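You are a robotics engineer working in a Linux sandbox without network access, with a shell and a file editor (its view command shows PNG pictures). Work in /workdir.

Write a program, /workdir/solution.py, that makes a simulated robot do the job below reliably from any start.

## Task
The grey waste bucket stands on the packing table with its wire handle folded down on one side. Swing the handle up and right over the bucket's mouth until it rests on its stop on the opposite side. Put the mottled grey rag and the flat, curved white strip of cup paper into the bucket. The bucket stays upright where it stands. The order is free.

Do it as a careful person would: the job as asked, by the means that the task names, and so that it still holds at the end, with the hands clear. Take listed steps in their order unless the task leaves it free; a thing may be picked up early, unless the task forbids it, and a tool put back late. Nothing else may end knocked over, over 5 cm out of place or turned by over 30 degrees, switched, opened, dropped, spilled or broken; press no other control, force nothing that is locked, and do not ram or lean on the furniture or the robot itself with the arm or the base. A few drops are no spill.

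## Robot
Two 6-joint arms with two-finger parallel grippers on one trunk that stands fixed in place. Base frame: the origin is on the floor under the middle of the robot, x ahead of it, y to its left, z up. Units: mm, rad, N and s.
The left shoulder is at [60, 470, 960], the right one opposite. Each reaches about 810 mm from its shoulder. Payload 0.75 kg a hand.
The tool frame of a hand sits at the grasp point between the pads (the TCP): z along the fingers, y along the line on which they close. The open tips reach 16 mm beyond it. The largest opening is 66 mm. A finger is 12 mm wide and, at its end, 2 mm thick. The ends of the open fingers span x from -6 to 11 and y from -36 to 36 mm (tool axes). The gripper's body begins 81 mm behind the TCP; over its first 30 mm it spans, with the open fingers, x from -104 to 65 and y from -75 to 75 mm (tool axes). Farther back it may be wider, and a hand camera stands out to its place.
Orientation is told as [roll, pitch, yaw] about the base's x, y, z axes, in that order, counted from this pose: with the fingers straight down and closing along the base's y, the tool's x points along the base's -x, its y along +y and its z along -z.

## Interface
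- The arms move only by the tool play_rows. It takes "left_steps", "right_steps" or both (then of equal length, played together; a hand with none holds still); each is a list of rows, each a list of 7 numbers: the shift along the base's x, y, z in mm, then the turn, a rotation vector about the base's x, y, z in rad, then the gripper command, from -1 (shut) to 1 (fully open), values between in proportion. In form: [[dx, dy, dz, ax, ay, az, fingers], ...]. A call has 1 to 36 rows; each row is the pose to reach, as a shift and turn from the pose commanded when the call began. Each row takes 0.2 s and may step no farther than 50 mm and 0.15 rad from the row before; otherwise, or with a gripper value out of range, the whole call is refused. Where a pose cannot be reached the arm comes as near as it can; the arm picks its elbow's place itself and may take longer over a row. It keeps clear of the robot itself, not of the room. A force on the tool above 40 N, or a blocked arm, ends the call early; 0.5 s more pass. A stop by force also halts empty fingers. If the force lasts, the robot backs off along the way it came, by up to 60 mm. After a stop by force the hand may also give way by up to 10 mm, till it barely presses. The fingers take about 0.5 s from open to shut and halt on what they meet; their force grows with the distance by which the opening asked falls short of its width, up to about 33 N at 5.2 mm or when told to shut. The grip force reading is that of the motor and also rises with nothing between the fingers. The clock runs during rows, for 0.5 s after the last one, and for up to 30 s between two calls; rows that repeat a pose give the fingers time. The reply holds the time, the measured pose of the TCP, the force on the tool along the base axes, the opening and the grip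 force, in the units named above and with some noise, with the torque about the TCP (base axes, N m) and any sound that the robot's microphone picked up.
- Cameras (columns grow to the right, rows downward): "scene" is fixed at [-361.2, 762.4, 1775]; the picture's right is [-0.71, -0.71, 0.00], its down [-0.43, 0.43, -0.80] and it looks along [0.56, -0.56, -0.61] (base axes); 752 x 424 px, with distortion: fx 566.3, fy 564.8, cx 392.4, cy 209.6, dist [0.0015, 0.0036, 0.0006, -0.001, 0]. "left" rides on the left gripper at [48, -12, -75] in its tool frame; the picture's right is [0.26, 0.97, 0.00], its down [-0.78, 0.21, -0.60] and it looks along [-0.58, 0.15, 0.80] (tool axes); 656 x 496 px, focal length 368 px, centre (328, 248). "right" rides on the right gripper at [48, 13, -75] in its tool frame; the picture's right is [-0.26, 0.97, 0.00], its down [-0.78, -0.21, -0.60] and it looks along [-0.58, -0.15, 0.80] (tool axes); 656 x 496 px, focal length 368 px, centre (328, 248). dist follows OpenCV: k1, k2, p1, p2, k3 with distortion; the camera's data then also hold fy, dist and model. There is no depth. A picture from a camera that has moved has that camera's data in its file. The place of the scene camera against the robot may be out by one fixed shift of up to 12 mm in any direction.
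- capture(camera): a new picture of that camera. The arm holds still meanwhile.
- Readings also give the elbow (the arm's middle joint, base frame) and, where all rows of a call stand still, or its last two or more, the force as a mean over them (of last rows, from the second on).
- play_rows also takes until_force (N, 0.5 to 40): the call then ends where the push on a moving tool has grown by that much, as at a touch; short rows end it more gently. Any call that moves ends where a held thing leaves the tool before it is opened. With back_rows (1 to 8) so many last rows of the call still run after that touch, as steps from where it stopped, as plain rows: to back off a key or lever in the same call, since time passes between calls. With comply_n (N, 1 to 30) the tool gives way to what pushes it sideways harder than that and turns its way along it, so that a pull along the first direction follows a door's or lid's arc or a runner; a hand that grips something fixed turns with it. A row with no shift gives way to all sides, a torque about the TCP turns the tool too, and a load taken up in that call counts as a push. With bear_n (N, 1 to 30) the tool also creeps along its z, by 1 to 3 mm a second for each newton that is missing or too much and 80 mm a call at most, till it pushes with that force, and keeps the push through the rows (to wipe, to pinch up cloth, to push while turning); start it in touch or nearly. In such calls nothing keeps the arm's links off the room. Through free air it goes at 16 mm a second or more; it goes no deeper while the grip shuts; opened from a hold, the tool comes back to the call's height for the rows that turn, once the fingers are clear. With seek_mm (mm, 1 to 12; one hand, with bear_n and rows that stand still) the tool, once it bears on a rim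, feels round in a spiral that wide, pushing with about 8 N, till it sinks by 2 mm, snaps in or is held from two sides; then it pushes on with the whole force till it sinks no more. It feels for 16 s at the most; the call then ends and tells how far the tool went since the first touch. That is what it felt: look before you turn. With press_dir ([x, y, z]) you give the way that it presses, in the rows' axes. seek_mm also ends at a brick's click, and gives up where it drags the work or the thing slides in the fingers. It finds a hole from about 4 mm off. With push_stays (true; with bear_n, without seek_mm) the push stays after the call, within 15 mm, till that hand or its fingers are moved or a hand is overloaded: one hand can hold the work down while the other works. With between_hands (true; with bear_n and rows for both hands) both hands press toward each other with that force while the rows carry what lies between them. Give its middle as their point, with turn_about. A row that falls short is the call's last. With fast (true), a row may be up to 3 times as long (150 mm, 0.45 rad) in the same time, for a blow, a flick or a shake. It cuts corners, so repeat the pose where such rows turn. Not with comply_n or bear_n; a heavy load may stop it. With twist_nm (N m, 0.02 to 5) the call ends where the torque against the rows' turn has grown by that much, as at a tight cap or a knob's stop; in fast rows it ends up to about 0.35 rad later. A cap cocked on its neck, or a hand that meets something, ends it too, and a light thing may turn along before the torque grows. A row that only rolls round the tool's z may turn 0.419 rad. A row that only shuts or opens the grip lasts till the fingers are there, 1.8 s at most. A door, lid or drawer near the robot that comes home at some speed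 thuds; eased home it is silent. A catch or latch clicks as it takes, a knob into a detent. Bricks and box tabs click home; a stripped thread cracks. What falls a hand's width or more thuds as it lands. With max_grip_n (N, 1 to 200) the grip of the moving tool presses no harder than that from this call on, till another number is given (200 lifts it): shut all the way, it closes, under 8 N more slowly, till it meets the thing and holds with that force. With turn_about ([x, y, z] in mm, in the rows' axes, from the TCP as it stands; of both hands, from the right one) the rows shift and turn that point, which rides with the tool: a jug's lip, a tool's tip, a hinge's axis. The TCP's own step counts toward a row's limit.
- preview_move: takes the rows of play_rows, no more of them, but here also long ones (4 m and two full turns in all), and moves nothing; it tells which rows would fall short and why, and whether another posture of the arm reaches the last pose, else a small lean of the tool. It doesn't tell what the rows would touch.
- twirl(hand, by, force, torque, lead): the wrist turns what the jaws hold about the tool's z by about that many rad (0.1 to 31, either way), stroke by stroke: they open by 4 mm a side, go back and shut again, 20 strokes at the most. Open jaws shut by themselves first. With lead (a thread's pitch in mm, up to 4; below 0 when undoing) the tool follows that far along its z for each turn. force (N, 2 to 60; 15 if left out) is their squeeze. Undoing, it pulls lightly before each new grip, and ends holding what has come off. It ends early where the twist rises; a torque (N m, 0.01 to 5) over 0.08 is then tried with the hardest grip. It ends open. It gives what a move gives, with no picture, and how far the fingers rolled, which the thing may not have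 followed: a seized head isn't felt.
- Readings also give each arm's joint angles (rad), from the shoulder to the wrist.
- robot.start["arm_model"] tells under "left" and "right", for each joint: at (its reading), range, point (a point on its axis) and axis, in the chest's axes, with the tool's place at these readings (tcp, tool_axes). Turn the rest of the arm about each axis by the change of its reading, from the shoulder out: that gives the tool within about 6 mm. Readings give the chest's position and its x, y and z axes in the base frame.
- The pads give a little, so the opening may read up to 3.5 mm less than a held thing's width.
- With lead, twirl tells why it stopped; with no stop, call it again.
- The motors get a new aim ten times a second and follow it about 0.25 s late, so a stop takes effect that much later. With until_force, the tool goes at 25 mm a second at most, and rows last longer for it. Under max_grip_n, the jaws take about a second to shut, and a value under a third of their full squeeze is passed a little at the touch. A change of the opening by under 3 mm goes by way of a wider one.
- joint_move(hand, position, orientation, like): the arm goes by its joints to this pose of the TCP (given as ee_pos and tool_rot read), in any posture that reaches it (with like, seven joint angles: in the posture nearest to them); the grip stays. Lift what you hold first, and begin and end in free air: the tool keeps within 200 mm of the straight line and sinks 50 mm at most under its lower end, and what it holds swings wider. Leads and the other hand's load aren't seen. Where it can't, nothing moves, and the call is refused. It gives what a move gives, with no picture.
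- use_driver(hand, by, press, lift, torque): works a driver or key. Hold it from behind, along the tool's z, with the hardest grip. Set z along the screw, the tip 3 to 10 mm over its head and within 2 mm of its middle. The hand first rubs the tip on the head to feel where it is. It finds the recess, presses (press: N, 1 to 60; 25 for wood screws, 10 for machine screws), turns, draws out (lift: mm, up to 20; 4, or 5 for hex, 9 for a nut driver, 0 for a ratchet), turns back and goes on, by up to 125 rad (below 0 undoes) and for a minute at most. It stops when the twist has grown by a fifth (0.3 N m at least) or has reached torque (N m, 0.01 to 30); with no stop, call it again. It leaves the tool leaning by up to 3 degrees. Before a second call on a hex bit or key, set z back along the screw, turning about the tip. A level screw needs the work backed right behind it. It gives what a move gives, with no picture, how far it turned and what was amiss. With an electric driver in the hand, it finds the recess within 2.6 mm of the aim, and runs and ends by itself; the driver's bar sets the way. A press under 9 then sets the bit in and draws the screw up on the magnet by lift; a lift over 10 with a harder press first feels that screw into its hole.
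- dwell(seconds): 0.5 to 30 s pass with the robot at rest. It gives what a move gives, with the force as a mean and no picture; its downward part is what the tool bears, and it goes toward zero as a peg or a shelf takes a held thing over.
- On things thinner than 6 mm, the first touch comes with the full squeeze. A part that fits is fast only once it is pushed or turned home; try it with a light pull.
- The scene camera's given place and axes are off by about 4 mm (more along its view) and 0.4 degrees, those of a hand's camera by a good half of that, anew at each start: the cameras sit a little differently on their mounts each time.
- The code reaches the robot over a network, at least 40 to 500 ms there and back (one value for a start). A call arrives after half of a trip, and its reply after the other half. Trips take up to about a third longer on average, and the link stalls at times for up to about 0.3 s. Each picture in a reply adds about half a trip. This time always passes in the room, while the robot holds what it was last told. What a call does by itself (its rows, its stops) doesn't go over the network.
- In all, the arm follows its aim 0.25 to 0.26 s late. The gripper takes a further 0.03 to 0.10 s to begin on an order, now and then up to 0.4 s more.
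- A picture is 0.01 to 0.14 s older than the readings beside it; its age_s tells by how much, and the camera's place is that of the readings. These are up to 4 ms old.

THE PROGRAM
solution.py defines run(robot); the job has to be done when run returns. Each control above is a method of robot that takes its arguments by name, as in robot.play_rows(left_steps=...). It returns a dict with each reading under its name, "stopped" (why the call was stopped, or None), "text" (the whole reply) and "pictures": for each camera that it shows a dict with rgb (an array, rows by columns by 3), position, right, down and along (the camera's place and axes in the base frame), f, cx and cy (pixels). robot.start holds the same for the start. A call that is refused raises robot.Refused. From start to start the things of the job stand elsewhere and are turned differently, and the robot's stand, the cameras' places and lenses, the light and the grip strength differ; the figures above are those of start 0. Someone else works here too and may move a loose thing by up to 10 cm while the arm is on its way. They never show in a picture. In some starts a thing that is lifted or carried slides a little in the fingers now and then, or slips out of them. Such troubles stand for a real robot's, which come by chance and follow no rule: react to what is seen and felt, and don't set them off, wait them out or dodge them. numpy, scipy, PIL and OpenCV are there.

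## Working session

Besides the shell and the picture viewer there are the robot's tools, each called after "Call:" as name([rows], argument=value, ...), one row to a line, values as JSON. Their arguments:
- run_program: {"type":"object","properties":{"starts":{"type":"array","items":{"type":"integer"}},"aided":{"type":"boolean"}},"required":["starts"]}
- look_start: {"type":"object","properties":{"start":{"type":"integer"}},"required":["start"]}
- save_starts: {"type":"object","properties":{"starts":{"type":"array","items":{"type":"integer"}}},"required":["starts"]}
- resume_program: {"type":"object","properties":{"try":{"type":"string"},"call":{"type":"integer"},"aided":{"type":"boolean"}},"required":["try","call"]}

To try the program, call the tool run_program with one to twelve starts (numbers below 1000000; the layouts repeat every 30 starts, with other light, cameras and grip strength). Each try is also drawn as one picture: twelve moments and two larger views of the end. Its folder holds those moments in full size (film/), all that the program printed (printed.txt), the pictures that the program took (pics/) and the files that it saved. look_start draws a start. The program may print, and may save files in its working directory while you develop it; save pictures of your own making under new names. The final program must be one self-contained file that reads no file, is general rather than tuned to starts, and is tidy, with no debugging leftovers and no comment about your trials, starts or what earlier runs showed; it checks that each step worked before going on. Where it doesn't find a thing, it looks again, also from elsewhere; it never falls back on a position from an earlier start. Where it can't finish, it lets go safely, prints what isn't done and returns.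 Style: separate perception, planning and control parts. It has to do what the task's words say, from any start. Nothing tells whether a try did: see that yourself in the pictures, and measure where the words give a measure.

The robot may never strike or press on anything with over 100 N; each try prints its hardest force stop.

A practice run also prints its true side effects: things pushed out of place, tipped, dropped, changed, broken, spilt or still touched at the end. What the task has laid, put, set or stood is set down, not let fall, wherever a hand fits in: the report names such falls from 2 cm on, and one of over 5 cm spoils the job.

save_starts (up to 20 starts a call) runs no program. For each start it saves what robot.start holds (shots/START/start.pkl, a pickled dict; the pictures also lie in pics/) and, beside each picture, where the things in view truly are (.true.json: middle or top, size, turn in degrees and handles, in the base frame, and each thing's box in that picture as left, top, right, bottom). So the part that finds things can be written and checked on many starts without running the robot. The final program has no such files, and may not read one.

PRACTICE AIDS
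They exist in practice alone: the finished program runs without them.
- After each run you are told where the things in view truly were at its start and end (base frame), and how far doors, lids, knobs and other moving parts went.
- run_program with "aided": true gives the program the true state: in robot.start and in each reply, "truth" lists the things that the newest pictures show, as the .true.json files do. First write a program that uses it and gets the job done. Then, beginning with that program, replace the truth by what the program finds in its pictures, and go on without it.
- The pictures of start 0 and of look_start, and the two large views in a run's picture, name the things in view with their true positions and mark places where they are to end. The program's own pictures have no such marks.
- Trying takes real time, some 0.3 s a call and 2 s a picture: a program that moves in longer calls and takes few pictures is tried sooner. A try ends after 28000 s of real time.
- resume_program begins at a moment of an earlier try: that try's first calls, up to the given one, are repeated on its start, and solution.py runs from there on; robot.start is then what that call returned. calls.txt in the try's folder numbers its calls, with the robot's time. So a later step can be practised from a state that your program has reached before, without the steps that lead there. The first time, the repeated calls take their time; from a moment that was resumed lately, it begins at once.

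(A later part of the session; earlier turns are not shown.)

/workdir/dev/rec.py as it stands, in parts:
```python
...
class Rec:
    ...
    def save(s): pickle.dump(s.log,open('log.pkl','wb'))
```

View /workdir/runs/026_start329/film.png

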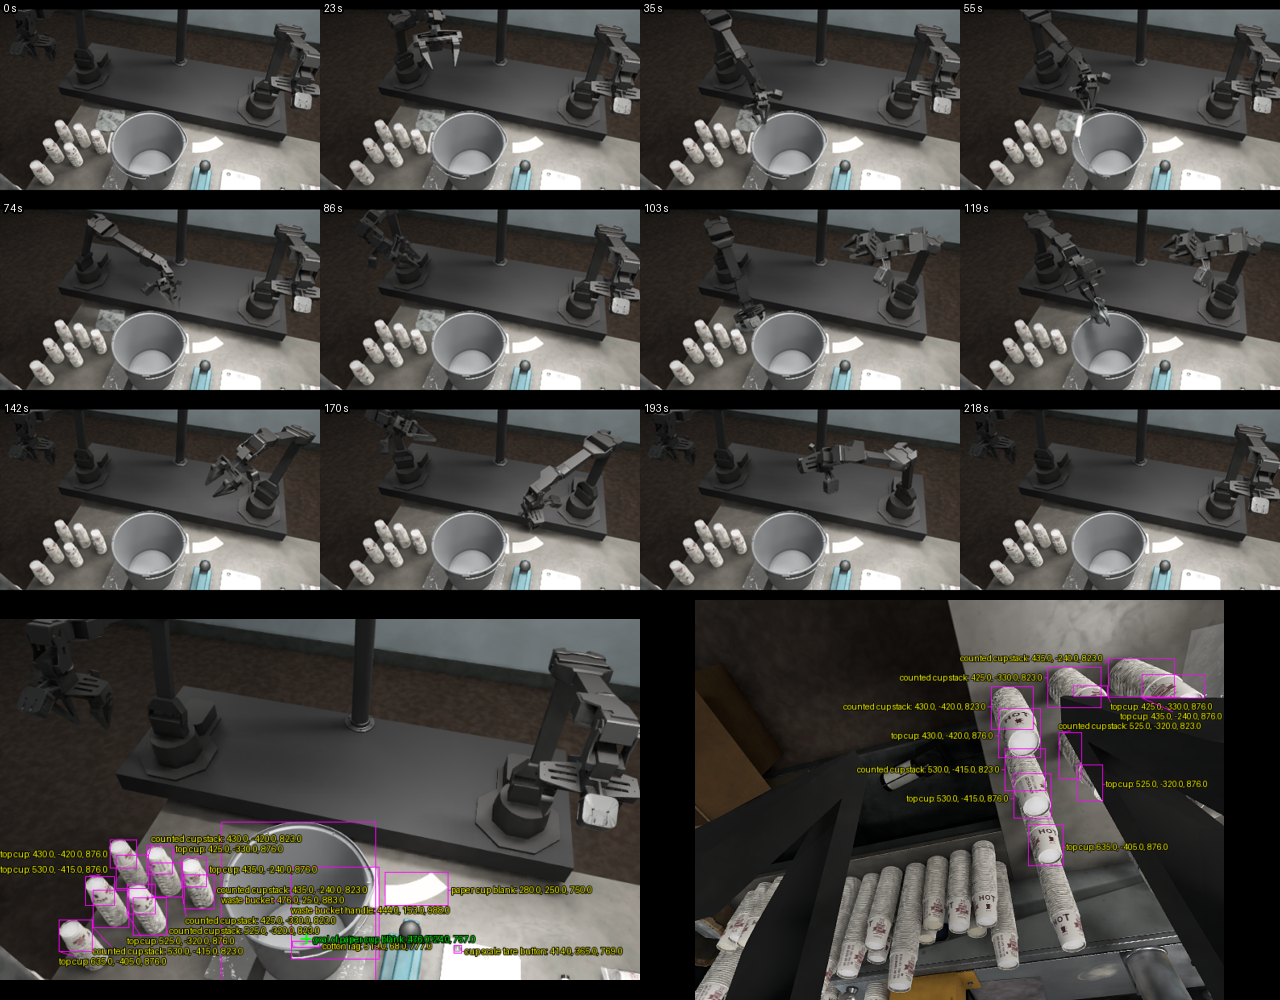

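```bash
cd /workdir; python3 - <<'E'
from PIL import Image, ImageDraw
n=['091_left','094_left','101_left','108_left','112_left','117_left','124_left','127_left','129_left']
W=Image.new('RGB',(3*500,3*378))
for i,k in enumerate(n):
    im=Image.open(f'runs/026_start329/pics/{k}.png').convert('RGB').resize((500,378)); ImageDraw.Draw(im).text((4,4),k,fill='yellow')
    W.paste(im,(i%3*500,i//3*378))
W.save('v/a.png')
E
cat dev/parts/b_see.py
```

```text
# =============================================================================
# Perception
# =============================================================================

# What the open fingers hide of the left hand's picture; the right one is its mirror image.
FINGER_OUTLINES = ([(0, 145), (211, 134), (209, 165), (10, 496), (0, 496)],
                   [(458, 197), (656, 315), (656, 496), (497, 496), (446, 220)])


class View:
    """A picture together with its camera."""

    def __init__(self, picture, side=None):
        self.side = side
        self.rgb = np.asarray(picture["rgb"])[..., :3].astype(np.float32)
        self.frame = Pose(np.array(picture["position"], float),
                          np.column_stack([picture["right"], picture["down"], picture["along"]]))
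        self.focal = np.array([picture["f"], picture.get("fy") or picture["f"]], float)
        self.centre = np.array([picture["cx"], picture["cy"]], float)
        self.dist = np.array(picture["dist"], float) if picture.get("dist") is not None else None
        self.free = np.ones(self.rgb.shape[:2], np.uint8)
        if side:
            cv2.fillPoly(self.free, [np.array(outline) for outline in FINGER_OUTLINES], 0)
            self.free = cv2.erode(self.free, np.ones((23, 23), np.uint8))[:, ::1 if side == "left" else -1]
        self.free[:3] = self.free[-3:] = self.free[:, :3] = self.free[:, -3:] = 0
        self._blurred = ndimage.gaussian_filter(np.log(self.rgb.mean(2) + 12), 0.8)

    def blank(self, points):
        """Ignore the part of the picture that a convex thing with these points covers."""
        local = self.frame.local(points)
        outline = self.pixels(local[local[:, 2] > 15]).astype(np.int32)
        if len(outline):
            self.free = cv2.fillConvexPoly(self.free.copy(), cv2.convexHull(outline), 0)

    def pixels(self, local):
        """Where points, given in the camera's frame, lie in the picture."""
        flat = local[..., :2] / np.maximum(local[..., 2:], 1.0)
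        if self.dist is not None:
            k1, k2, p1, p2, k3 = self.dist
            x, y = flat[..., 0], flat[..., 1]
            r = np.minimum(x * x + y * y, 2.0)
            gain = 1 + r * (k1 + r * (k2 + r * k3))
            flat = np.stack([x * gain + 2 * p1 * x * y + p2 * (r + 2 * x * x),
                             y * gain + 2 * p2 * x * y + p1 * (r + 2 * y * y)], -1)
        return flat * self.focal + self.centre

    def project(self, points):
        return self.pixels(self.frame.local(points))

    def shows(self, pixels):
        rows, columns = self.free.shape
        return self.free[np.clip(pixels[..., 1], 0, rows - 1).astype(int),
                         np.clip(pixels[..., 0], 0, columns - 1).astype(int)] > 0

    def colours(self, points):
        """The log colours at these points, and whether the picture shows them."""
        local = self.frame.local(points)
        pixels = self.pixels(local).astype(np.float32)
        shown = self.shows(pixels) & (local[..., 2] > 1)
        return np.log(cv2.remap(self.rgb, pixels, None, cv2.INTER_LINEAR) + 4), shown

    def brightness(self, pixels):
        """Log brightness at these places, so that differences are contrasts."""
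        return ndimage.map_coordinates(self._blurred, [pixels[..., 1], pixels[..., 0]], order=1, mode="nearest")


# ---- fitting a model to the edges in a picture ------------------------------
# A mark is a short piece of an expected edge or bright line. Its sign is +1 if
# the picture gets brighter toward tangent x (direction to the camera), -1 if it
# gets darker, and 0 for a bright line of the given width.

Marks = namedtuple("Marks", "points tangents signs widths")
PROFILE_STEP = 0.5


def marks_on(curve, where, sign=0, width=0.0):
    points = curve(where)
    tangents = curve(where + 1e-3) - points
    return Marks(points, tangents / np.linalg.norm(tangents, axis=-1, keepdims=True),
                 np.full(len(points), sign), np.full(len(points), width))


def joined(*groups):
    return Marks(*(np.concatenate(field) for field in zip(*groups)))


def chosen(marks, keep):
    return Marks(*(field[keep] for field in marks))


def profiles(view, marks, pose, reach):
    """For each mark: its place, its normal, and how well each spot along that normal suits it."""
    points = pose.place(marks.points)
    place = view.project(points)
    along = view.project(points + marks.tangents @ pose.R.T) - place
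    normal = along[:, ::-1] * [-1, 1] / (np.linalg.norm(along, axis=1, keepdims=True) + 1e-9)
    half = marks.widths / 2 * view.focal[0] / np.linalg.norm(points - view.frame.p, axis=1)
    offsets = np.arange(-reach, reach + 0.1, PROFILE_STEP)

    def sample(shift):
        spots = place[:, None] + (offsets + np.reshape(shift, (-1, 1)))[..., None] * normal[:, None]
        return view.brightness(spots)

    before, after = sample(-half - 1.3), sample(half + 1.3)
    middle = (sample(-half / 2) + sample(0.0) + sample(half / 2)) / 3
    signs = marks.signs[:, None]
    ridge = middle - (before + after) / 2 - np.abs(after - before) / 4
    contrast = np.where(signs == 0, ridge, signs * (after - before))
    peak = (contrast >= np.roll(contrast, 1, 1)) & (contrast > np.roll(contrast, -1, 1)) & (contrast > 0)
    peak[:, [0, -1]] = False
    shown = view.shows(place[:, None] + offsets[:, None] * normal[:, None])
    return place, normal, np.tanh(contrast / 0.2) ** 2 * peak * shown


def widened(suits, blur):
    """The profiles with each peak spread out by this many pixels."""
    spread = np.arange(-int(2 * blur / PROFILE_STEP), int(2 * blur / PROFILE_STEP) + 1) * PROFILE_STEP / blur
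    return np.maximum(ndimage.grey_dilation(suits, structure=-0.25 * spread[None] ** 2, mode="constant"), 0)


def support(view, marks, pose, blur=1.2, least=30):
    """How well the picture bears out the marks that it can show (0 to 1); fewer than least count for less."""
    place, _, suits = profiles(view, marks, pose, np.ceil(2 * blur) + 1)
    scores = widened(suits, blur)[view.shows(place), suits.shape[1] // 2]
    return scores.sum() / max(len(scores), least)


def nudged(pose, change, pivot):
    """The pose after a turn about the pivot (change[:3]) and a shift (change[3:])."""
    return Pose(pivot + turn(change[:3]) @ (pose.p - pivot) + change[3:], turn(change[:3]) @ pose.R)


def fit_pose(view, model, guess, pivot, spread, seed=0):
    """Search round the guess for the pose at which the model's marks suit the picture best.

    model(pose) gives the marks that can be seen at that pose. Spread holds the
    expected errors of the guess: three turns about the pivot, then three shifts.
    """
    rng = np.random.default_rng(seed)
    found, width = np.zeros(6), 1.0
    for _ in range(3):
        pose = nudged(guess, found * spread, pivot)
        marks = model(pose)
        marks = chosen(marks, view.shows(view.project(pose.place(marks.points))))
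        if len(marks.points) < 12:
            return pose, 0.0
        place = view.project(pose.place(marks.points))
        slopes = np.array([view.project(nudged(guess, (found + 0.01 * axis) * spread, pivot).place(marks.points))
                           - place for axis in np.eye(6)]) / 0.01
        reach = np.ceil(np.clip(1.6 * width * np.median(np.linalg.norm(slopes, axis=(0, 2))) + 5, 7, 60))
        _, normal, suits = profiles(view, marks, pose, reach)
        slopes = (slopes * normal).sum(-1)
        samples = found + width * rng.normal(size=(2500, 6))
        samples[0] = found
        for blur in np.geomspace(max(reach / 7, 1.2), 0.8, 9):
            table = np.pad(widened(suits, blur), ((0, 0), (1, 1)))
            spots = np.clip(np.rint(((samples - found) @ slopes + reach) / PROFILE_STEP) + 1, 0, table.shape[1] - 1)
            merit = table[np.arange(len(table)), spots.astype(int)].sum(1) - 0.6 * (samples ** 2).sum(1)
            order = np.argsort(-merit)[:60]
            best = samples[order]
            pick = rng.integers(0, len(best), (3, 900))
            samples = np.vstack([best, best[pick[0]] + 0.5 * (best[pick[1]] - best[pick[2]])
                                 + 0.006 * rng.normal(size=(900, 6))])
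        found, width = best[0], width / 3
    return nudged(guess, found * spread, pivot), merit[order[0]]


def best_fit(view, model, guess, pivot, spread):
    """The best pose that three independent searches find."""
    return max((fit_pose(view, model, guess, pivot, spread, seed) for seed in range(3)), key=lambda fit: fit[1])[0]


def doubt(angle, shift):
    """A spread for fit_pose."""
    return np.array([angle] * 3 + [shift] * 3, float)


# ---- the robot's own errors -------------------------------------------------

MOUNT_SPREAD = np.array([0.002, 0.002, 0.002, 2.5, 2.5, 6.0])    # in the camera's axes: most along its view


def fingertip_marks():
    """The outline of the two open fingertips against a brighter background, in tool axes."""
    outline = np.array([(14.2, 41.2, -5.5), (9.0, 35, 16.5), (9.0, 33, 16.5), (-0.7, 33, 16.5), (-4.7, 33, -5.5)])
    groups = []
    for sign, first in itertools.product((-1, 1), (0, 2, 3)):
        a, b = outline[first:first + 2] * [1, sign, 1]
        groups.append(marks_on(lambda t: a + t[:, None] * (b - a), np.linspace(0.15, 0.85, 8), sign))
    return joined(*groups)


def find_fingers(picture, tool):
    """How far from their nominal place the open fingers show in a hand's picture, in tool axes; or None."""
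    view, marks = View(picture), fingertip_marks()
    nominal, view.frame = view.frame.inverse() @ tool, Pose(np.zeros(3), np.eye(3))
    seen = best_fit(view, lambda _: marks, nominal, view.frame.p, MOUNT_SPREAD)
    return nominal.local(seen.p) if support(view, marks, seen) > 0.58 else None


# The bucket's pose in tool axes, seen at these joint readings; unmoved since the sighting before, or not.
Sighting = namedtuple("Sighting", "side angles seen unmoved")


class Calibration:
    """The offsets of both arms' joint readings.

    They are learned from sightings of the bucket, which is level, has a known
    height and mostly stands where it stood at the sighting before.
    """

    SPREAD = np.array([0.02, 0.02, 0.02, 0.05, 0.04, 0.04])

    def __init__(self):
        self.offsets = {side: np.zeros(6) for side in SIDES}     # true angles less their readings
        self.sightings = []

    def misfit(self, values, sightings):
        offsets = dict(zip(SIDES, values.reshape(2, 6)))
        rows, before = [offsets[side] / self.SPREAD for side in SIDES], None
        for side, angles, seen, unmoved in sightings:
            bucket = tool_pose(side, angles + offsets[side]) @ seen
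            distance = np.linalg.norm(seen.p - EYE[side])
            rows += [bucket.R[:2, 2] / 0.007, (bucket.p[2:] - HINGE_Z) / (0.5 + 0.012 * distance)]
            if unmoved and before is not None:
                rows.append((bucket.p - before.p)[:2] / (2 + 0.004 * distance))
            before = bucket
        return np.concatenate(rows)

    def add(self, side, angles, seen):
        options = [self.sightings + [Sighting(side, angles, seen, unmoved)] for unmoved in (False, True)]
        fits = [least_squares(self.misfit, np.concatenate([self.offsets[side] for side in SIDES]), args=(option,),
                              loss="soft_l1", f_scale=2.0, x_scale=0.01, ftol=1e-4) for option in options]
        unmoved = int(fits[1].cost < fits[0].cost + 5)
        self.sightings, self.offsets = options[unmoved], dict(zip(SIDES, fits[unmoved].x.reshape(2, 6)))


# ---- the bucket -------------------------------------------------------------

AROUND = np.radians(np.arange(-180, 180, 3.0))
FAIR_FIT, GOOD_FIT, SURE_FIT = 0.4, 0.5, 0.72        # levels of support


def hidden_by_bucket(points, eye):
    """Which points outside the bucket it hides from the eye; all in the bucket's frame."""
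    line = points[:, None] + np.linspace(0, 1, 40)[:, None] ** 2 * (eye - points)[:, None]
    wall = np.interp(line[..., 2], (FLOOR[1], 10, LIP[1], RIM_TOP), (FLOOR[0], 134, LIP[0], CREST[0]))
    return ((np.hypot(line[..., 0], line[..., 1]) < wall) & (line[..., 2] < RIM_TOP)).any(1)


def sight_radius(points, eye, height):
    """How far from the bucket's axis the lines of sight through the points pass at this height."""
    at = points + ((height - points[..., 2]) / (eye[2] - points[..., 2]))[..., None] * (eye - points)
    return np.hypot(at[..., 0], at[..., 1])


def body_marks(eye, spout):
    """The edges of the bucket's body that the eye can see."""
    outward = circle(1, 0, AROUND) @ eye - CREST[0]
    slope = np.degrees(np.arctan2(eye[2] - CREST[1], outward))     # under 90: seen from outside
    floor = marks_on(lambda a: circle(*FLOOR, a), AROUND[::2], -1)
    return joined(marks_on(lambda a: circle(*CREST, a, spout), AROUND, +1),
                  marks_on(lambda a: circle(*LIP, a, spout), AROUND[slope < 70], -1),
                  marks_on(lambda a: circle(*LEDGE, a, spout), AROUND[slope > 120], -1),
                  chosen(floor, sight_radius(floor.points, eye, RIM_TOP) < RIM_INNER - 3))


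def handle_marks(eye, swing):
    """The wire and the roller's outline, where the bucket neither hides them nor shows like edges."""
    middle = handle_point(swing, np.pi / 2)
    across = GRIP_RADIUS * unit(np.cross(Y, eye - middle))
    spots = np.linspace(-0.4, 0.4, 12) * GRIP_LENGTH
    marks = joined(marks_on(lambda a: handle_point(swing, a), np.radians(np.r_[10:68:2.5, 112.5:171:2.5]),
                            0, WIRE_THICKNESS),
                   marks_on(lambda t: middle + across + t[:, None] * Y, spots, -1),
                   marks_on(lambda t: middle - across + t[:, None] * Y, spots, +1))
    radii = np.array([sight_radius(marks.points, eye, height) for height in (LEDGE[1], RIM_TOP)])
    on_rim = (radii.max(0) > RIM_INNER - 2) & (radii.min(0) < RIM_OUTER + 2.5)
    return chosen(marks, ~on_rim & ~hidden_by_bucket(marks.points, eye))


def bucket_model(view, spout, swings=(FIRST_STOP, LAST_STOP)):
    """The marks of the body and of a handle at each of these swings, as a function of the bucket's pose."""
    def model(pose):
        eye = pose.local(view.frame.p)
        return joined(body_marks(eye, spout), *(handle_marks(eye, swing) for swing in swings))

    return model


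def fit_bucket(view, guess, spout, spread, pivot, swings=(FIRST_STOP, LAST_STOP)):
    """The bucket's pose near the guess, and how well the picture bears its body out (0 to 1)."""
    pose = best_fit(view, bucket_model(view, spout, swings), guess, pivot, spread)
    return pose, support(view, body_marks(pose.local(view.frame.p), spout), pose)


def plane_grid(spans, height, cell):
    """Points on a level plane, as rows of equal x."""
    x, y = np.meshgrid(*(np.arange(*span, cell) for span in spans), indexing="ij")
    return np.stack([x, y, np.full_like(x, height)], -1)


def rim_candidates(view, count=3, cell=2.5):
    """The places where a view from above shows a ring of edges of the rim's size."""
    grid = plane_grid(((50, 850), (-450, 550)), HINGE_Z + RIM_TOP, cell)
    colours, shown = view.colours(grid)
    dx, dy = np.gradient(ndimage.gaussian_filter(colours.mean(2), 0.7))
    size = np.hypot(dx, dy)
    edges = ((dx + 1j * dy) / (size + 1e-6)) ** 2 * np.tanh(size / 0.04) * ndimage.binary_erosion(shown, iterations=2)
    span = np.arange(-64, 65) * cell
    spoke = span[:, None] + 1j * span
    ring = np.exp(-((np.abs(spoke) - CREST[0]) / 7) ** 2 - 2j * np.angle(spoke))
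    votes = fftconvolve(edges, ring, mode="same").real
    peaks = np.argwhere(votes == ndimage.maximum_filter(votes, 9))
    peaks = peaks[np.argsort(-votes[tuple(peaks.T)])[:count]]
    return [grid[tuple(peak)] - RIM_TOP * Z for peak in peaks]


def search_bucket(view, axes):
    """The pose of the bucket's body in a view from above, or None. Its turn about its axis is taken from axes."""
    pose, sure = max((fit_bucket(view, Pose(spot, axes), None, doubt(0.035, 6), spot) for spot in rim_candidates(view)),
                     key=lambda fit: fit[1])
    note('   search %.2f' % sure)
    if sure < FAIR_FIT:
        return None
    # The bright wire on the near side can pass for the rim of a bucket that leans toward the eye.
    leaning_back = np.r_[0.035 * unit(np.cross(view.frame.p - pose.p, Z)), 0, 0, 0]
    outer, inner = (fit_pose(view, bucket_model(view, None), guess, guess.p, doubt(0.008, 2))
                    for guess in (pose, nudged(pose, leaning_back, pose.place(FLOOR[1] * Z))))
    note('   inner %.0f/%.0f %.1f' % (inner[1], outer[1], np.degrees(np.linalg.norm(turn_vector(inner[0].R @ outer[0].R.T)))))
    return inner[0] if inner[1] > 0.92 * outer[1] else outer[0]


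def find_spout(view, body):
    """The body's pose turned so that the spout lies at -x, and how sure that is (up to 1).

    The rim is unrolled; its edges run straight there, except on the spout's flanks.
    """
    bearings, radii = np.radians(np.arange(360.0)), np.arange(126, 144, 0.5)
    colours, shown = view.colours(body.place([circle(r, CREST[1], bearings) for r in radii]))
    edges = ndimage.gaussian_filter(colours.mean(2), (1.2, 0.7), order=(1, 0), mode=("nearest", "wrap"))
    outward, along = np.gradient(edges, radii, np.degrees(bearings))
    slope = np.clip(-(along * outward).sum(0) / ((outward ** 2).sum(0) + 1e-5), -0.8, 0.8)
    expected = np.gradient(np.linalg.norm(circle(CREST[0], 0, bearings, np.pi), axis=1))
    fits = [(shown.all(0) * (slope ** 2 - (slope - np.roll(expected, k)) ** 2)).sum() for k in range(360)]
    return body.spun(bearings[np.argmax(fits)]), max(fits) / (expected ** 2).sum()


def handle_shows(view, bucket, swing):
    """Whether the view shows the handle at this swing."""
    note('   handle %.0f: %.2f' % (np.degrees(swing), support(view, handle_marks(bucket.local(view.frame.p), swing), bucket, 2.0, 16)))
    return support(view, handle_marks(bucket.local(view.frame.p), swing), bucket, 2.0, 16) > 0.26


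# ---- the rag and the paper --------------------------------------------------

CELL = 2.0                               # the grid size of the table's map


def disc(radius):
    size = 2 * int(radius / CELL) + 1
    return cv2.getStructuringElement(cv2.MORPH_ELLIPSE, (size, size))


def patches(mask, least_area, most_area=np.inf):
    """The connected parts of a mask within these sizes, the largest first."""
    labels, count = ndimage.label(mask)
    sizes = np.bincount(labels.ravel(), minlength=count + 1) * CELL ** 2
    return [labels == k for k in np.argsort(-sizes) if k and least_area <= sizes[k] <= most_area]


def tints(colours):
    """How cyan and how green log colours are."""
    red, green, blue = np.moveaxis(colours, -1, 0)
    return np.stack([(green + blue) / 2 - red, green - (red + blue) / 2], -1)


class TableMap:
    """What a view shows of the table round a spot, as if from straight above."""

    def __init__(self, view, bucket, spot, bare_tint=None):
        self.view = view
        spans = [(max(low, middle - 320), min(high, middle + 320)) for (low, high), middle in zip(TABLE_SPAN, spot)]
        self.points = plane_grid(spans, TABLE_Z, CELL)
        colours, self.shown = view.colours(self.points)
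        self.shown &= ~self.covered(view.frame.p, bucket)
        self.light = colours.mean(2)
        self.grain = np.abs(ndimage.gaussian_filter(self.light, 1.2) - ndimage.gaussian_filter(self.light, 4))
        tint = tints(ndimage.gaussian_filter(colours, (1.5, 1.5, 0)))
        if bare_tint is None:
            bare_tint = np.median(tint[self.shown], axis=0) if self.shown.any() else np.zeros(2)
        self.bare_tint, self.tint = bare_tint, tint - bare_tint
        smooth = ndimage.gaussian_filter(self.light, 0.7)
        darkest = cv2.erode(np.where(self.shown, smooth, 9), disc(42))
        self.whiteness = (smooth - cv2.dilate(darkest * self.shown, disc(42))) * self.shown

    def cells(self, points):
        """The (row, column) under each point, as floats."""
        return (np.asarray(points)[..., :2] - self.points[0, 0, :2]) / CELL

    def covered(self, eye, bucket):
        """The cells that the bucket or the platform hides from the eye."""
        def cast(points):
            return eye + (points - eye) * ((eye[2] - TABLE_Z) / np.maximum(eye[2] - points[..., 2:], 30))

        outline = bucket.place(np.vstack([circle(WIRE_RADIUS + 12, 0, AROUND), circle(RIM_OUTER, RIM_TOP, AROUND),
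                                          circle(FLOOR[0] + 8, TABLE_Z - HINGE_Z, AROUND)]))
        mask = np.zeros(self.points.shape[:2], np.uint8)
        cv2.fillConvexPoly(mask, cv2.convexHull(self.cells(cast(outline))[:, ::-1].astype(np.int32)), 1)
        return (mask > 0) | (self.points[..., 0] < cast(np.array([PLATFORM_EDGE, 0, PLATFORM_TOP]))[0])

    def rag_coloured(self):
        cyan, green = np.moveaxis(self.tint, -1, 0)
        return self.shown & (cyan > 0.03) & (cyan < 0.14) & (cyan + 3 * green > 0.05)

    def clutter_distance(self, thing):
        """For each cell, how far away the nearest cup or tool is; the thing's own cells do not count."""
        other = (self.whiteness > 0.5) | (self.tint[..., 0] > 0.2)
        other &= self.shown & ~cv2.dilate(thing.astype(np.uint8), disc(8)).astype(bool)
        other = cv2.morphologyEx(other.astype(np.uint8), cv2.MORPH_OPEN, disc(7))
        return np.minimum(cv2.distanceTransform(1 - other, cv2.DIST_L2, 5) * CELL, 500)


Lying = namedtuple("Lying", "table mask pose")       # a thing as it was found on the table


def border(patch, inner, outer):
    """The cells between these distances outside a patch."""
    distance = ndimage.distance_transform_edt(~patch) * CELL
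    return (distance > inner) & (distance <= outer)


def is_rag(table, patch):
    """Whether a bluish patch has dark mottles, is paler than its surroundings and lies on bare table."""
    inside, around = ndimage.binary_erosion(patch, iterations=3), border(patch, 11, 22) & table.shown
    bare = (np.abs(table.tint[..., 0]) < 0.025) & (table.grain < 0.03)
    return (around.any() and bare[around].mean() > 0.3 and np.median(table.grain[inside]) > 0.018
            and skew((table.light - ndimage.gaussian_filter(table.light, 4))[inside]) < -0.2
            and np.median(table.light[inside]) > np.median(table.light[around]))


def find_rag(table):
    """The rag, spread out or crumpled; or None."""
    mask = cv2.morphologyEx(table.rag_coloured().astype(np.uint8), cv2.MORPH_CLOSE, disc(5))
    for patch in patches(cv2.morphologyEx(mask, cv2.MORPH_OPEN, disc(9)), 0.22 * RAG_AREA, 1.6 * RAG_AREA):
        if is_rag(table, patch):
            return Lying(table, patch, Pose(table.points[patch].mean(0), np.eye(3)))
    return None


def recheck_rag(view, bucket, rag, spot):
    """The rag's pose if it still lies under the spot, else None."""
    table = TableMap(view, bucket, spot, rag.table.bare_tint)
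    near = table.shown & (np.linalg.norm(table.points[..., :2] - spot[:2], axis=-1) < 28)
    return rag.pose if near.sum() < 40 or table.rag_coloured()[near].mean() > 0.45 else None


def paper_marks():
    angles, across = np.linspace(-0.47, 0.47, 26) * PAPER_ARC, np.linspace(-0.4, 0.4, 10) * PAPER_WIDTH
    return joined(*(marks for sign in (-1, 1) for marks in (
        marks_on(lambda a: paper_point(a, sign * PAPER_WIDTH / 2), angles, sign),
        marks_on(lambda t: paper_point(sign * PAPER_ARC / 2, t), across, -sign))))


def fit_flat_paper(view, guess, shift):
    """The pose of the flat strip near the guess, or None."""
    marks = paper_marks()
    pose = best_fit(view, lambda _: marks, guess, guess.p, np.array([0.012, 0.012, 0.05, shift, shift, 4]))
    return Pose(pose.p, axes_from(Z, pose.R[:, 1])) if support(view, marks, pose) > 0.6 else None


def strip_frame(points):
    """The paper's frame for a bowed band of points."""
    middle = points.mean(0)
    along, across, _ = np.linalg.svd(points - middle, full_matrices=False)[2]
    bow = np.polyfit((points - middle) @ along, (points - middle) @ across, 2)[0]
    axes = axes_from(Z, -np.sign(bow) * across)
    return Pose(middle + 3.5 * axes[:, 1], axes)


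def is_creased_paper(table, patch, pose):
    """Whether a white patch is wholly in view, of the strip's size, plain and sharply bounded."""
    length, width, _ = np.ptp(pose.local(table.points[patch]), axis=0)
    inside, around = ndimage.binary_erosion(patch, iterations=3), border(patch, 4, 8)
    return (145 < length < 185 and 35 < width < 80 and table.shown[around].mean() > 0.9
            and np.std((table.light - ndimage.gaussian_filter(table.light, 1.5))[inside]) < 0.02
            and np.median(table.light[inside]) > np.percentile(table.light[around], 80) + 0.25)


def find_paper(table):
    """The white strip, flat or creased by an earlier grasp; or None."""
    masks = (cv2.morphologyEx((table.whiteness > least).astype(np.uint8), cv2.MORPH_OPEN, disc(7))
             for least in (0.5, 0.35, 0.22))
    found = [(patch, strip_frame(table.points[patch]))
             for mask in masks for patch in patches(mask, 0.5 * PAPER_AREA, 1.5 * PAPER_AREA)]
    for patch, guess in found:
        pose = fit_flat_paper(table.view, guess, 6)
        if pose is not None:
            return Lying(table, patch, pose)
    for patch, pose in found:
        if is_creased_paper(table, patch, pose):
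            return Lying(table, patch, pose)
    return None


def recheck_paper(view, bucket, paper, spot):
    """The strip's pose if it still lies about where it lay, else None."""
    pose = fit_flat_paper(view, paper.pose, 5) or fit_flat_paper(view, paper.pose, 14)
    if pose is not None:
        return pose
    table = TableMap(view, bucket, spot)
    along, across, _ = np.moveaxis((table.points - spot) @ paper.pose.R, -1, 0)
    band = across[(table.whiteness > 0.3) & (np.abs(along) < 15) & (np.abs(across) < 45)]
    note('   band', len(band) * CELL ** 2, np.std(band) if len(band) else 0)
    if len(band) * CELL ** 2 < 10 * PAPER_WIDTH or np.std(band) > 0.38 * PAPER_WIDTH:
        return None
    return paper.pose.shifted(band.mean() * paper.pose.R[:, 1])


# ---- what lies in the bucket ------------------------------------------------

def bucket_inside(view, bucket):
    """Log brightness of the inside as seen from above, with masks of all that shows of it and of its floor."""
    grid = plane_grid([(-180, 180)] * 2, FLOOR[1], CELL)
    colours, shown = view.colours(bucket.place(grid))
    shown &= sight_radius(grid, bucket.local(view.frame.p), RIM_TOP) < RIM_INNER - 8
    floor = shown & (np.hypot(grid[..., 0], grid[..., 1]) < FLOOR[0] - 12)
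    return ndimage.gaussian_filter(colours.mean(2), 0.8), shown, floor


def rag_in_bucket(view, bucket):
    """Whether dark mottles and folds show on the bucket's smooth floor."""
    light, _, floor = bucket_inside(view, bucket)
    mottles = floor & (cv2.morphologyEx(light, cv2.MORPH_BLACKHAT, disc(12)) > 0.08)
    note('   mottles', mottles.sum() * CELL ** 2, floor.sum() * CELL ** 2)
    return mottles.sum() * CELL ** 2 > 400


def paper_in_bucket(view, bucket):
    """Whether something much whiter than the bucket's floor shows inside it."""
    light, shown, floor = bucket_inside(view, bucket)
    if not floor.any():
        return False
    stands_out = cv2.morphologyEx(light, cv2.MORPH_TOPHAT, disc(42)) > 0.25
    white = shown & stands_out & (light > np.median(light[floor]) + 0.2)
    note('   white', white.sum() * CELL ** 2)
    return bool(patches(white, 0.18 * PAPER_AREA))
```

View /workdir/v/a.png

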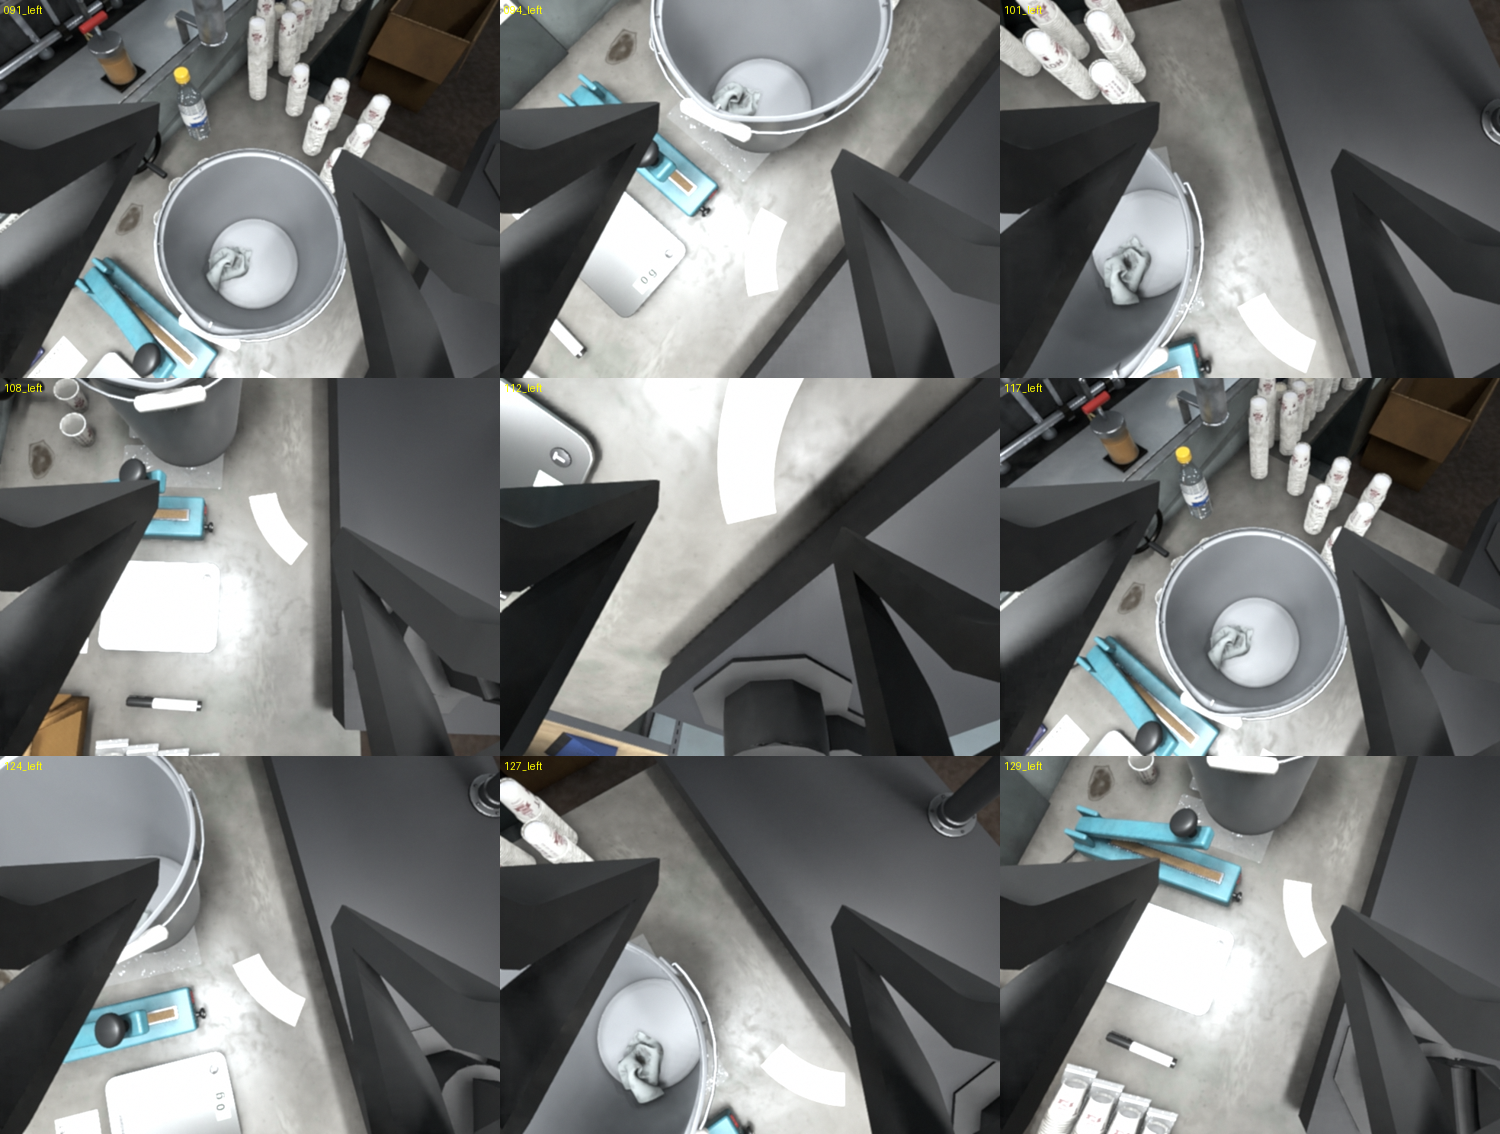

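```bash
cd /workdir/dev; cat parts/a_base.py parts/d_arm.py
```

```text
"""Swing the waste bucket's handle over, then put the rag and the paper strip in.

Units are mm and rad, in the robot's base frame unless a name says otherwise.
The file has four parts: models, perception, planning and control.
"""
import itertools
from collections import namedtuple

import cv2
import numpy as np
from scipy import ndimage
from scipy.optimize import least_squares
from scipy.signal import fftconvolve
from scipy.spatial.transform import Rotation
from scipy.stats import skew

# =============================================================================
# Models: geometry, the robot, the things of the job
# =============================================================================

X, Y, Z = np.eye(3)
DOWN = np.diag([-1.0, 1.0, -1.0])        # tool axes at roll = pitch = yaw = 0


def unit(v):
    return np.asarray(v, float) / np.linalg.norm(v)


def turn(vector):
    return Rotation.from_rotvec(vector).as_matrix()


def turn_vector(matrix):
    return Rotation.from_matrix(matrix).as_rotvec()


def about_z(angle):
    c, s = np.cos(angle), np.sin(angle)
    return np.array([[c, -s, 0], [s, c, 0], [0, 0, 1]])


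def about_y(angle):
    c, s = np.cos(angle), np.sin(angle)
    return np.array([[c, 0, s], [0, 1, 0], [-s, 0, c]])


def level(angle):
    """The horizontal unit vector with this heading."""
    return np.array([np.cos(angle), np.sin(angle), 0.0])


def wrap(angle):
    return (angle + np.pi) % (2 * np.pi) - np.pi


def axes_from(z, y):
    """Axes with this z, and with y as near to the given one as it can be."""
    z = unit(z)
    y = unit(y - z * np.dot(y, z))
    return np.column_stack([np.cross(y, z), y, z])


class Pose(namedtuple("Pose", "p R")):
    """A frame: its origin, and its axes as the columns of R."""

    def place(self, points):
        return self.p + np.asarray(points, float) @ self.R.T

    def local(self, points):
        return (np.asarray(points, float) - self.p) @ self.R

    def __matmul__(self, other):
        return Pose(self.place(other.p), self.R @ other.R)

    def inverse(self):
        return Pose(-self.p @ self.R, self.R.T)

    def shifted(self, shift):
        return Pose(self.p + shift, self.R)

    def spun(self, angle):
        """The frame after a turn about its own z."""
        return Pose(self.p, self.R @ about_z(angle))

    def toward(self, other, share):
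        return Pose(self.p + share * (other.p - self.p),
                    turn(share * turn_vector(other.R @ self.R.T)) @ self.R)

    def line_to(self, other, step=15.0, angle=0.08):
        """Evenly spaced poses from here (left out) to the other pose."""
        need = max(np.linalg.norm(other.p - self.p) / step,
                   np.linalg.norm(turn_vector(other.R @ self.R.T)) / angle)
        count = max(1, int(np.ceil(need)))
        return [self.toward(other, k / count) for k in range(1, count + 1)]


# ---- the arms ---------------------------------------------------------------

SIDES = ("left", "right")
SHOULDER = {"left": np.array([60.0, 470, 960]), "right": np.array([60.0, -470, 960])}
JOINT_SIGN = {"left": np.array([-1, 1, 1, -1, 1, -1]), "right": np.ones(6)}
UPPER_ARM, FOREARM, WRIST_TO_TCP, ELBOW_BEND = 305.9, 300.0, 200.0, 0.1974
JOINT_LOW = np.array([-3.054, -1.815, 0.035, -3.054, -1.8326, -3.054])
JOINT_HIGH = np.array([3.054, 1.2217, 3.1067, 3.054, 2.199, 3.054])
REST = np.array([0.0, -0.335, 1.585, 0.0, 1.9, 0.0])
FULL_OPENING = 66.0
TIP_Z, TIP_X = 16.0, (-4.0, 9.0)         # the edge of a fingertip in tool axes
# Each hand's camera, and its line of sight through the wide gap between the fingers, in tool axes.
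EYE = {"left": np.array([48.0, -12.5, -75]), "right": np.array([48.0, 12.5, -75])}
GAZE = {"left": unit([-0.70, 0.185, 0.69]), "right": unit([-0.70, -0.185, 0.69])}


def arm_chain(side, q):
    """Elbow, wrist and tool pose at these joint angles."""
    heading = about_z(q[0])
    elbow = SHOULDER[side] + heading @ about_y(q[1] + ELBOW_BEND)[:, 2] * UPPER_ARM
    forearm = heading @ about_y(q[1] + q[2])
    wrist = elbow + forearm[:, 2] * FOREARM
    axes = forearm @ about_z(q[3]) @ about_y(q[4]) @ about_z(q[5])
    return elbow, wrist, Pose(wrist + axes[:, 2] * WRIST_TO_TCP, axes)


def tool_pose(side, q):
    return arm_chain(side, q)[2]


def postures(side, pose):
    """The joint angles (none, one or two sets) that put the tool at this pose."""
    reach = pose.p - pose.R[:, 2] * WRIST_TO_TCP - SHOULDER[side]
    length = np.linalg.norm(reach)
    if not 60 < length < UPPER_ARM + FOREARM:
        return []
    heading = np.arctan2(reach[1], reach[0])
    slope = np.arctan2(np.hypot(*reach[:2]), reach[2])
    excess = UPPER_ARM ** 2 - FOREARM ** 2
    upper = slope - np.arccos((length ** 2 + excess) / (2 * UPPER_ARM * length))
    fore = slope + np.arccos((length ** 2 - excess) / (2 * FOREARM * length))
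    rest = (about_z(heading) @ about_y(fore)).T @ pose.R
    bend = np.arccos(np.clip(rest[2, 2], -1, 1))
    first, last = np.arctan2(rest[1, 2], rest[0, 2]), np.arctan2(rest[2, 1], -rest[2, 0])
    wrists = (first, bend, last), (wrap(first + np.pi), -bend, wrap(last + np.pi))
    found = [np.array([heading, upper - ELBOW_BEND, fore - upper + ELBOW_BEND, *w]) for w in wrists]
    return [q for q in found if joint_room(q) > 0]


def joint_room(q):
    return min((q - JOINT_LOW).min(), (JOINT_HIGH - q).min())


def box_points(x, y, z, counts):
    return np.array(list(itertools.product(*(np.linspace(*span, n) for span, n in zip((x, y, z), counts)))))


HAND_BODY = np.vstack([
    box_points((-28, 28), (-77, 77), (-102, -60), (3, 7, 2)),       # finger rail
    box_points((-108, -60), (-23, 23), (-125, -80), (3, 3, 2)),     # bracket
    box_points((45, 65), (-24, 24), (-92, -70), (2, 3, 2)),         # camera
    box_points((-33, 33), (-35, 35), (-225, -110), (3, 3, 5))])     # wrist


def finger_points(opening):
    """Points on the two wedge-shaped fingers, in tool axes."""
    points = []
    for share in np.linspace(0, 1, 5):
        for x in (TIP_X[0] - 12 * share, TIP_X[1] + 16 * share):
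            for y in (opening / 2, opening / 2 + 2 + 25 * share):
                points += [(x, sign * y, TIP_Z - 71 * share) for sign in (-1, 1)]
    return np.array(points)


# ---- the table and the things on it -----------------------------------------

TABLE_Z = 750.0
TABLE_SPAN = ((150.0, 700.0), (-620.0, 620.0))       # the part of it that the arms serve
PLATFORM_EDGE, PLATFORM_TOP = 160.0, 900.0           # the robot's platform overhangs the table

# The paper's frame lies in the middle of the strip: x runs along it, y away from the centre of its arc.
PAPER_RADIUS, PAPER_WIDTH, PAPER_ARC = 196.0, 56.0, np.radians(44)
PAPER_AREA, RAG_AREA = PAPER_RADIUS * PAPER_ARC * PAPER_WIDTH, 140.0 ** 2

# The bucket's frame lies in the middle of the handle's hinge line: z is up, y
# runs along that line and x points to the side where the handle starts.
HINGE_Z = 995.0
RIM_TOP, RIM_OUTER, RIM_INNER = 21.0, 140.0, 131.0
# Circles of the bucket that show as edges, as (radius, height).
CREST, LIP, LEDGE, FLOOR = (136.2, 20.7), (140.0, 16.0), (135.3, 11.5), (101.5, -241.0)
SPOUT_REACH, SPOUT_WIDTH = 9.5, 0.26                 # a bulge of the rim, square to the hinge line
WIRE_RADIUS, WIRE_THICKNESS = 145.6, 4.0
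GRIP_LENGTH, GRIP_RADIUS = 90.0, 10.5                # the white roller in the middle of the wire
HANDLE_REACH = WIRE_RADIUS + GRIP_RADIUS
FIRST_STOP, LAST_STOP = np.radians(-3), np.radians(183)  # the handle's swing on its two stops


def paper_point(angle, outward=0.0):
    """A point of the strip, by its angle along the arc and its distance from the middle line."""
    angle, radius = np.broadcast_arrays(angle, PAPER_RADIUS + np.asarray(outward))
    return np.stack([radius * np.sin(angle), radius * np.cos(angle) - PAPER_RADIUS, 0 * angle], -1)


def handle_point(swing, along):
    """A point of the wire; swing counts from the starting side, along from the hinge at -y."""
    out = WIRE_RADIUS * np.sin(along)
    return np.stack([out * np.cos(swing), -WIRE_RADIUS * np.cos(along), out * np.sin(swing)], -1)


def circle(radius, height, bearings, spout=None):
    """Points on a circle of the bucket, which bulges at the spout's bearing if that is given."""
    if spout is not None:
        radius = radius + SPOUT_REACH * np.exp(-(wrap(bearings - spout) / SPOUT_WIDTH) ** 2)
    return np.stack([radius * np.cos(bearings), radius * np.sin(bearings), np.full_like(bearings, height)], -1)
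# =============================================================================
# Control
# =============================================================================


class Setback(Exception):
    """A step did not work out."""


class Refusal(Setback):
    """The robot did not begin a move."""


class Stop(Setback):
    """The robot ended a move early."""


class Slip(Stop):
    """The fingers felt their load go; it may only have shifted or folded."""


# ---- one arm ----------------------------------------------------------------

JOINT_PLAY = np.array([6, 38, 16, 5, 7, 5]) * 1e-3    # how far an aim must reverse before its joint follows
EMPTY_OPENING = 0.65                                  # shut fingers read less than this with nothing between them


class Arm:
    """One arm. It corrects its readings by what it has seen, and leads each joint by that joint's lag."""

    def __init__(self, robot, side, calibration):
        self.robot, self.side, self.calibration = robot, side, calibration
        self.reading = robot.start
        self.aim = self.angles()                 # what the motors were last told
        self.sense = np.zeros(6)                 # the way in which each joint was last driven
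        self.opening = FULL_OPENING
        self.finger_shifts = []
        self.parked = True

    # ---- sensing

    def read(self, name):
        return self.reading[f"{self.side}_{name}"]

    def read_pose(self):
        return Pose(np.array(self.read("ee_pos"), float),
                    Rotation.from_euler("xyz", self.read("tool_rot")).as_matrix() @ DOWN)

    def angles(self):
        """The joint readings, refined by the tool's pose, which is told with more digits."""
        coarse = np.delete(self.read("joint angles"), 2) * JOINT_SIGN[self.side]
        fine = nearest_posture(self.side, self.read_pose(), coarse)
        return fine if fine is not None and np.abs(fine - coarse).max() < 0.01 else coarse

    def posture(self):
        """The best guess of the true joint angles."""
        return self.angles() + self.calibration.offsets[self.side]

    def pose(self):
        return tool_pose(self.side, self.posture())

    def look(self):
        """A view from the open hand. Its fingers show how the camera really sits on it."""
        picture = self.robot.capture(camera=self.side)["pictures"][self.side]
        shift = find_fingers(picture, self.read_pose()) if len(self.finger_shifts) < 7 else None
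        if shift is not None:
            self.finger_shifts.append(shift)
        view = View(picture, self.side)
        mount = self.read_pose().inverse() @ view.frame
        view.frame = self.pose() @ mount.shifted(-np.median(self.finger_shifts or [np.zeros(3)], axis=0))
        return view

    def learn(self, bucket):
        """Calibrate on the bucket as just seen; gives its pose by the corrected readings."""
        seen = self.pose().inverse() @ bucket
        self.calibration.add(self.side, self.angles(), seen)
        note('   cal', self.calibration.sightings[-1].unmoved, *(np.round(o * 1000).astype(int) for o in self.calibration.offsets.values()))
        return self.pose() @ seen

    def holds_something(self):
        if self.opening > 0:
            return False
        self.reading = self.robot.dwell(seconds=1.0)
        note('   width', self.read('opening'), self.read('grasp_force'))
        return self.read("opening") > EMPTY_OPENING

    # ---- moving

    def command(self, control, **arguments):
        try:
            self.reading = control(**arguments)
        except self.robot.Refused as refusal:
            raise Refusal(f"the {self.side} arm refused a move: {refusal}") from refusal
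        stop = self.reading["stopped"]
        if stop:
            note('   STOP', stop[:90], self.read('force'))
            self.aim = self.angles()
            raise (Slip if "left the tool" in stop else Stop)(f"the {self.side} arm was stopped: {stop}")

    def stops_to(self, goal, bucket):
        stops = None if goal is None else route(self.side, self.posture(), goal, bucket)
        if stops is None:
            raise Setback(f"there is no free way for the {self.side} arm")
        self.parked = False
        return stops

    def by_joints(self, q):
        aim = np.clip(q - self.calibration.offsets[self.side], JOINT_LOW + 0.02, JOINT_HIGH - 0.02)
        before, pose = self.posture(), tool_pose(self.side, aim)
        self.command(self.robot.joint_move, hand=self.side, position=pose.p.tolist(),
                     orientation=Rotation.from_matrix(pose.R @ DOWN).as_euler("xyz").tolist(),
                     like=np.insert(aim * JOINT_SIGN[self.side], 2, 0.0).tolist())
        self.aim, self.sense = aim, np.sign(q - before)

    def by_rows(self, q):
        start, way = self.posture(), np.linalg.norm(tool_pose(self.side, q).p - self.pose().p)
        count = 2 + int(np.abs(q - start).max() / 0.09 + way / 60)
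        self.follow([tool_pose(self.side, between) for between in np.linspace(start, q, count)[1:]])

    def travel(self, goal, bucket):
        """Go to a posture through free air."""
        for q in self.stops_to(goal, bucket):
            try:
                self.by_joints(q)
            except Refusal:
                note('   refused, by rows')
                self.by_rows(q)
            if np.abs(self.posture() - q).max() > 0.15:
                self.aim = self.angles()
                raise Setback(f"the {self.side} arm did not get through")

    def glide(self, goal, bucket):
        """Like travel, but slowly, for carrying."""
        for q in self.stops_to(goal, bucket):
            self.by_rows(q)

    def park(self, bucket):
        if not self.parked:
            self.travel(REST, bucket)
            self.parked = True

    def rows(self, rows, **options):
        self.command(self.robot.play_rows, **{f"{self.side}_steps": rows}, **options)

    def play(self, aims, openings):
        """Send the motors through these postures."""
        steps, last, opening = [], tool_pose(self.side, self.aim), self.opening
        origin = last
        for aim, following in zip(aims, openings):
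            line = last.line_to(tool_pose(self.side, aim), 45, 0.14)
            steps += zip(line, np.linspace(opening, following, len(line) + 1)[1:])
            last, opening = line[-1], following
        for first in range(0, len(steps), 36):
            batch = steps[first:first + 36]
            self.rows([[*map(float, pose.p - origin.p), *map(float, turn_vector(pose.R @ origin.R.T)),
                        float(2 * width / FULL_OPENING - 1)] for pose, width in batch])
            origin, self.opening = batch[-1]
        self.aim = aims[-1]

    def follow(self, poses, openings=None):
        """Take the tool through these poses, with these openings of the fingers."""
        q = self.posture()
        path = track(self.side, poses, q)
        if path is None:
            raise Setback(f"a pose is out of the {self.side} arm's reach")
        lag, aims = q - self.aim, []
        for target in path:
            moving = np.abs(target - q) > 0.0012
            sense = np.where(moving, np.sign(target - q), self.sense)
            lag = lag - (sense - self.sense) * JOINT_PLAY / 2
            q, self.sense = np.where(moving, target, q), sense
            aims.append(q - lag)
        try:
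            self.play(aims, [self.opening] * len(aims) if openings is None else openings)
        except Slip:
            if self.opening == 0 and not self.holds_something():
                raise
            done = 1 + np.abs(path - self.posture()).max(1).argmin()
            if done < len(poses):
                self.follow(poses[done:], openings and openings[done:])
        if np.linalg.norm(self.pose().p - poses[-1].p) > 35:
            raise Setback(f"the {self.side} arm did not get through")

    def move(self, pose, step=15.0):
        self.follow(self.pose().line_to(pose, step))

    def creep(self, point, goal, step=4.0):
        """Bring a point of the tool to the goal by a pure shift, which spares the wrist any reversal."""
        pose = self.pose()
        self.move(pose.shifted(goal - pose.place(point)), step)

    def grip(self, opening, rows=3, **options):
        self.opening = opening
        for _ in range(6):
            try:
                return self.rows([[0, 0, 0, 0, 0, 0, float(2 * opening / FULL_OPENING - 1)]] * rows, **options)
            except Stop:                         # paper that buckles or cloth that folds can set one off
                continue
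        raise Setback(f"the {self.side} hand's fingers are blocked")

    def pinch(self):
        """Press the open fingertips lightly on the table and shut them there."""
        self.grip(FULL_OPENING, 6, bear_n=4, press_dir=[0, 0, -1])
        self.grip(0.65 * FULL_OPENING, 2)
        self.grip(0.0)
```

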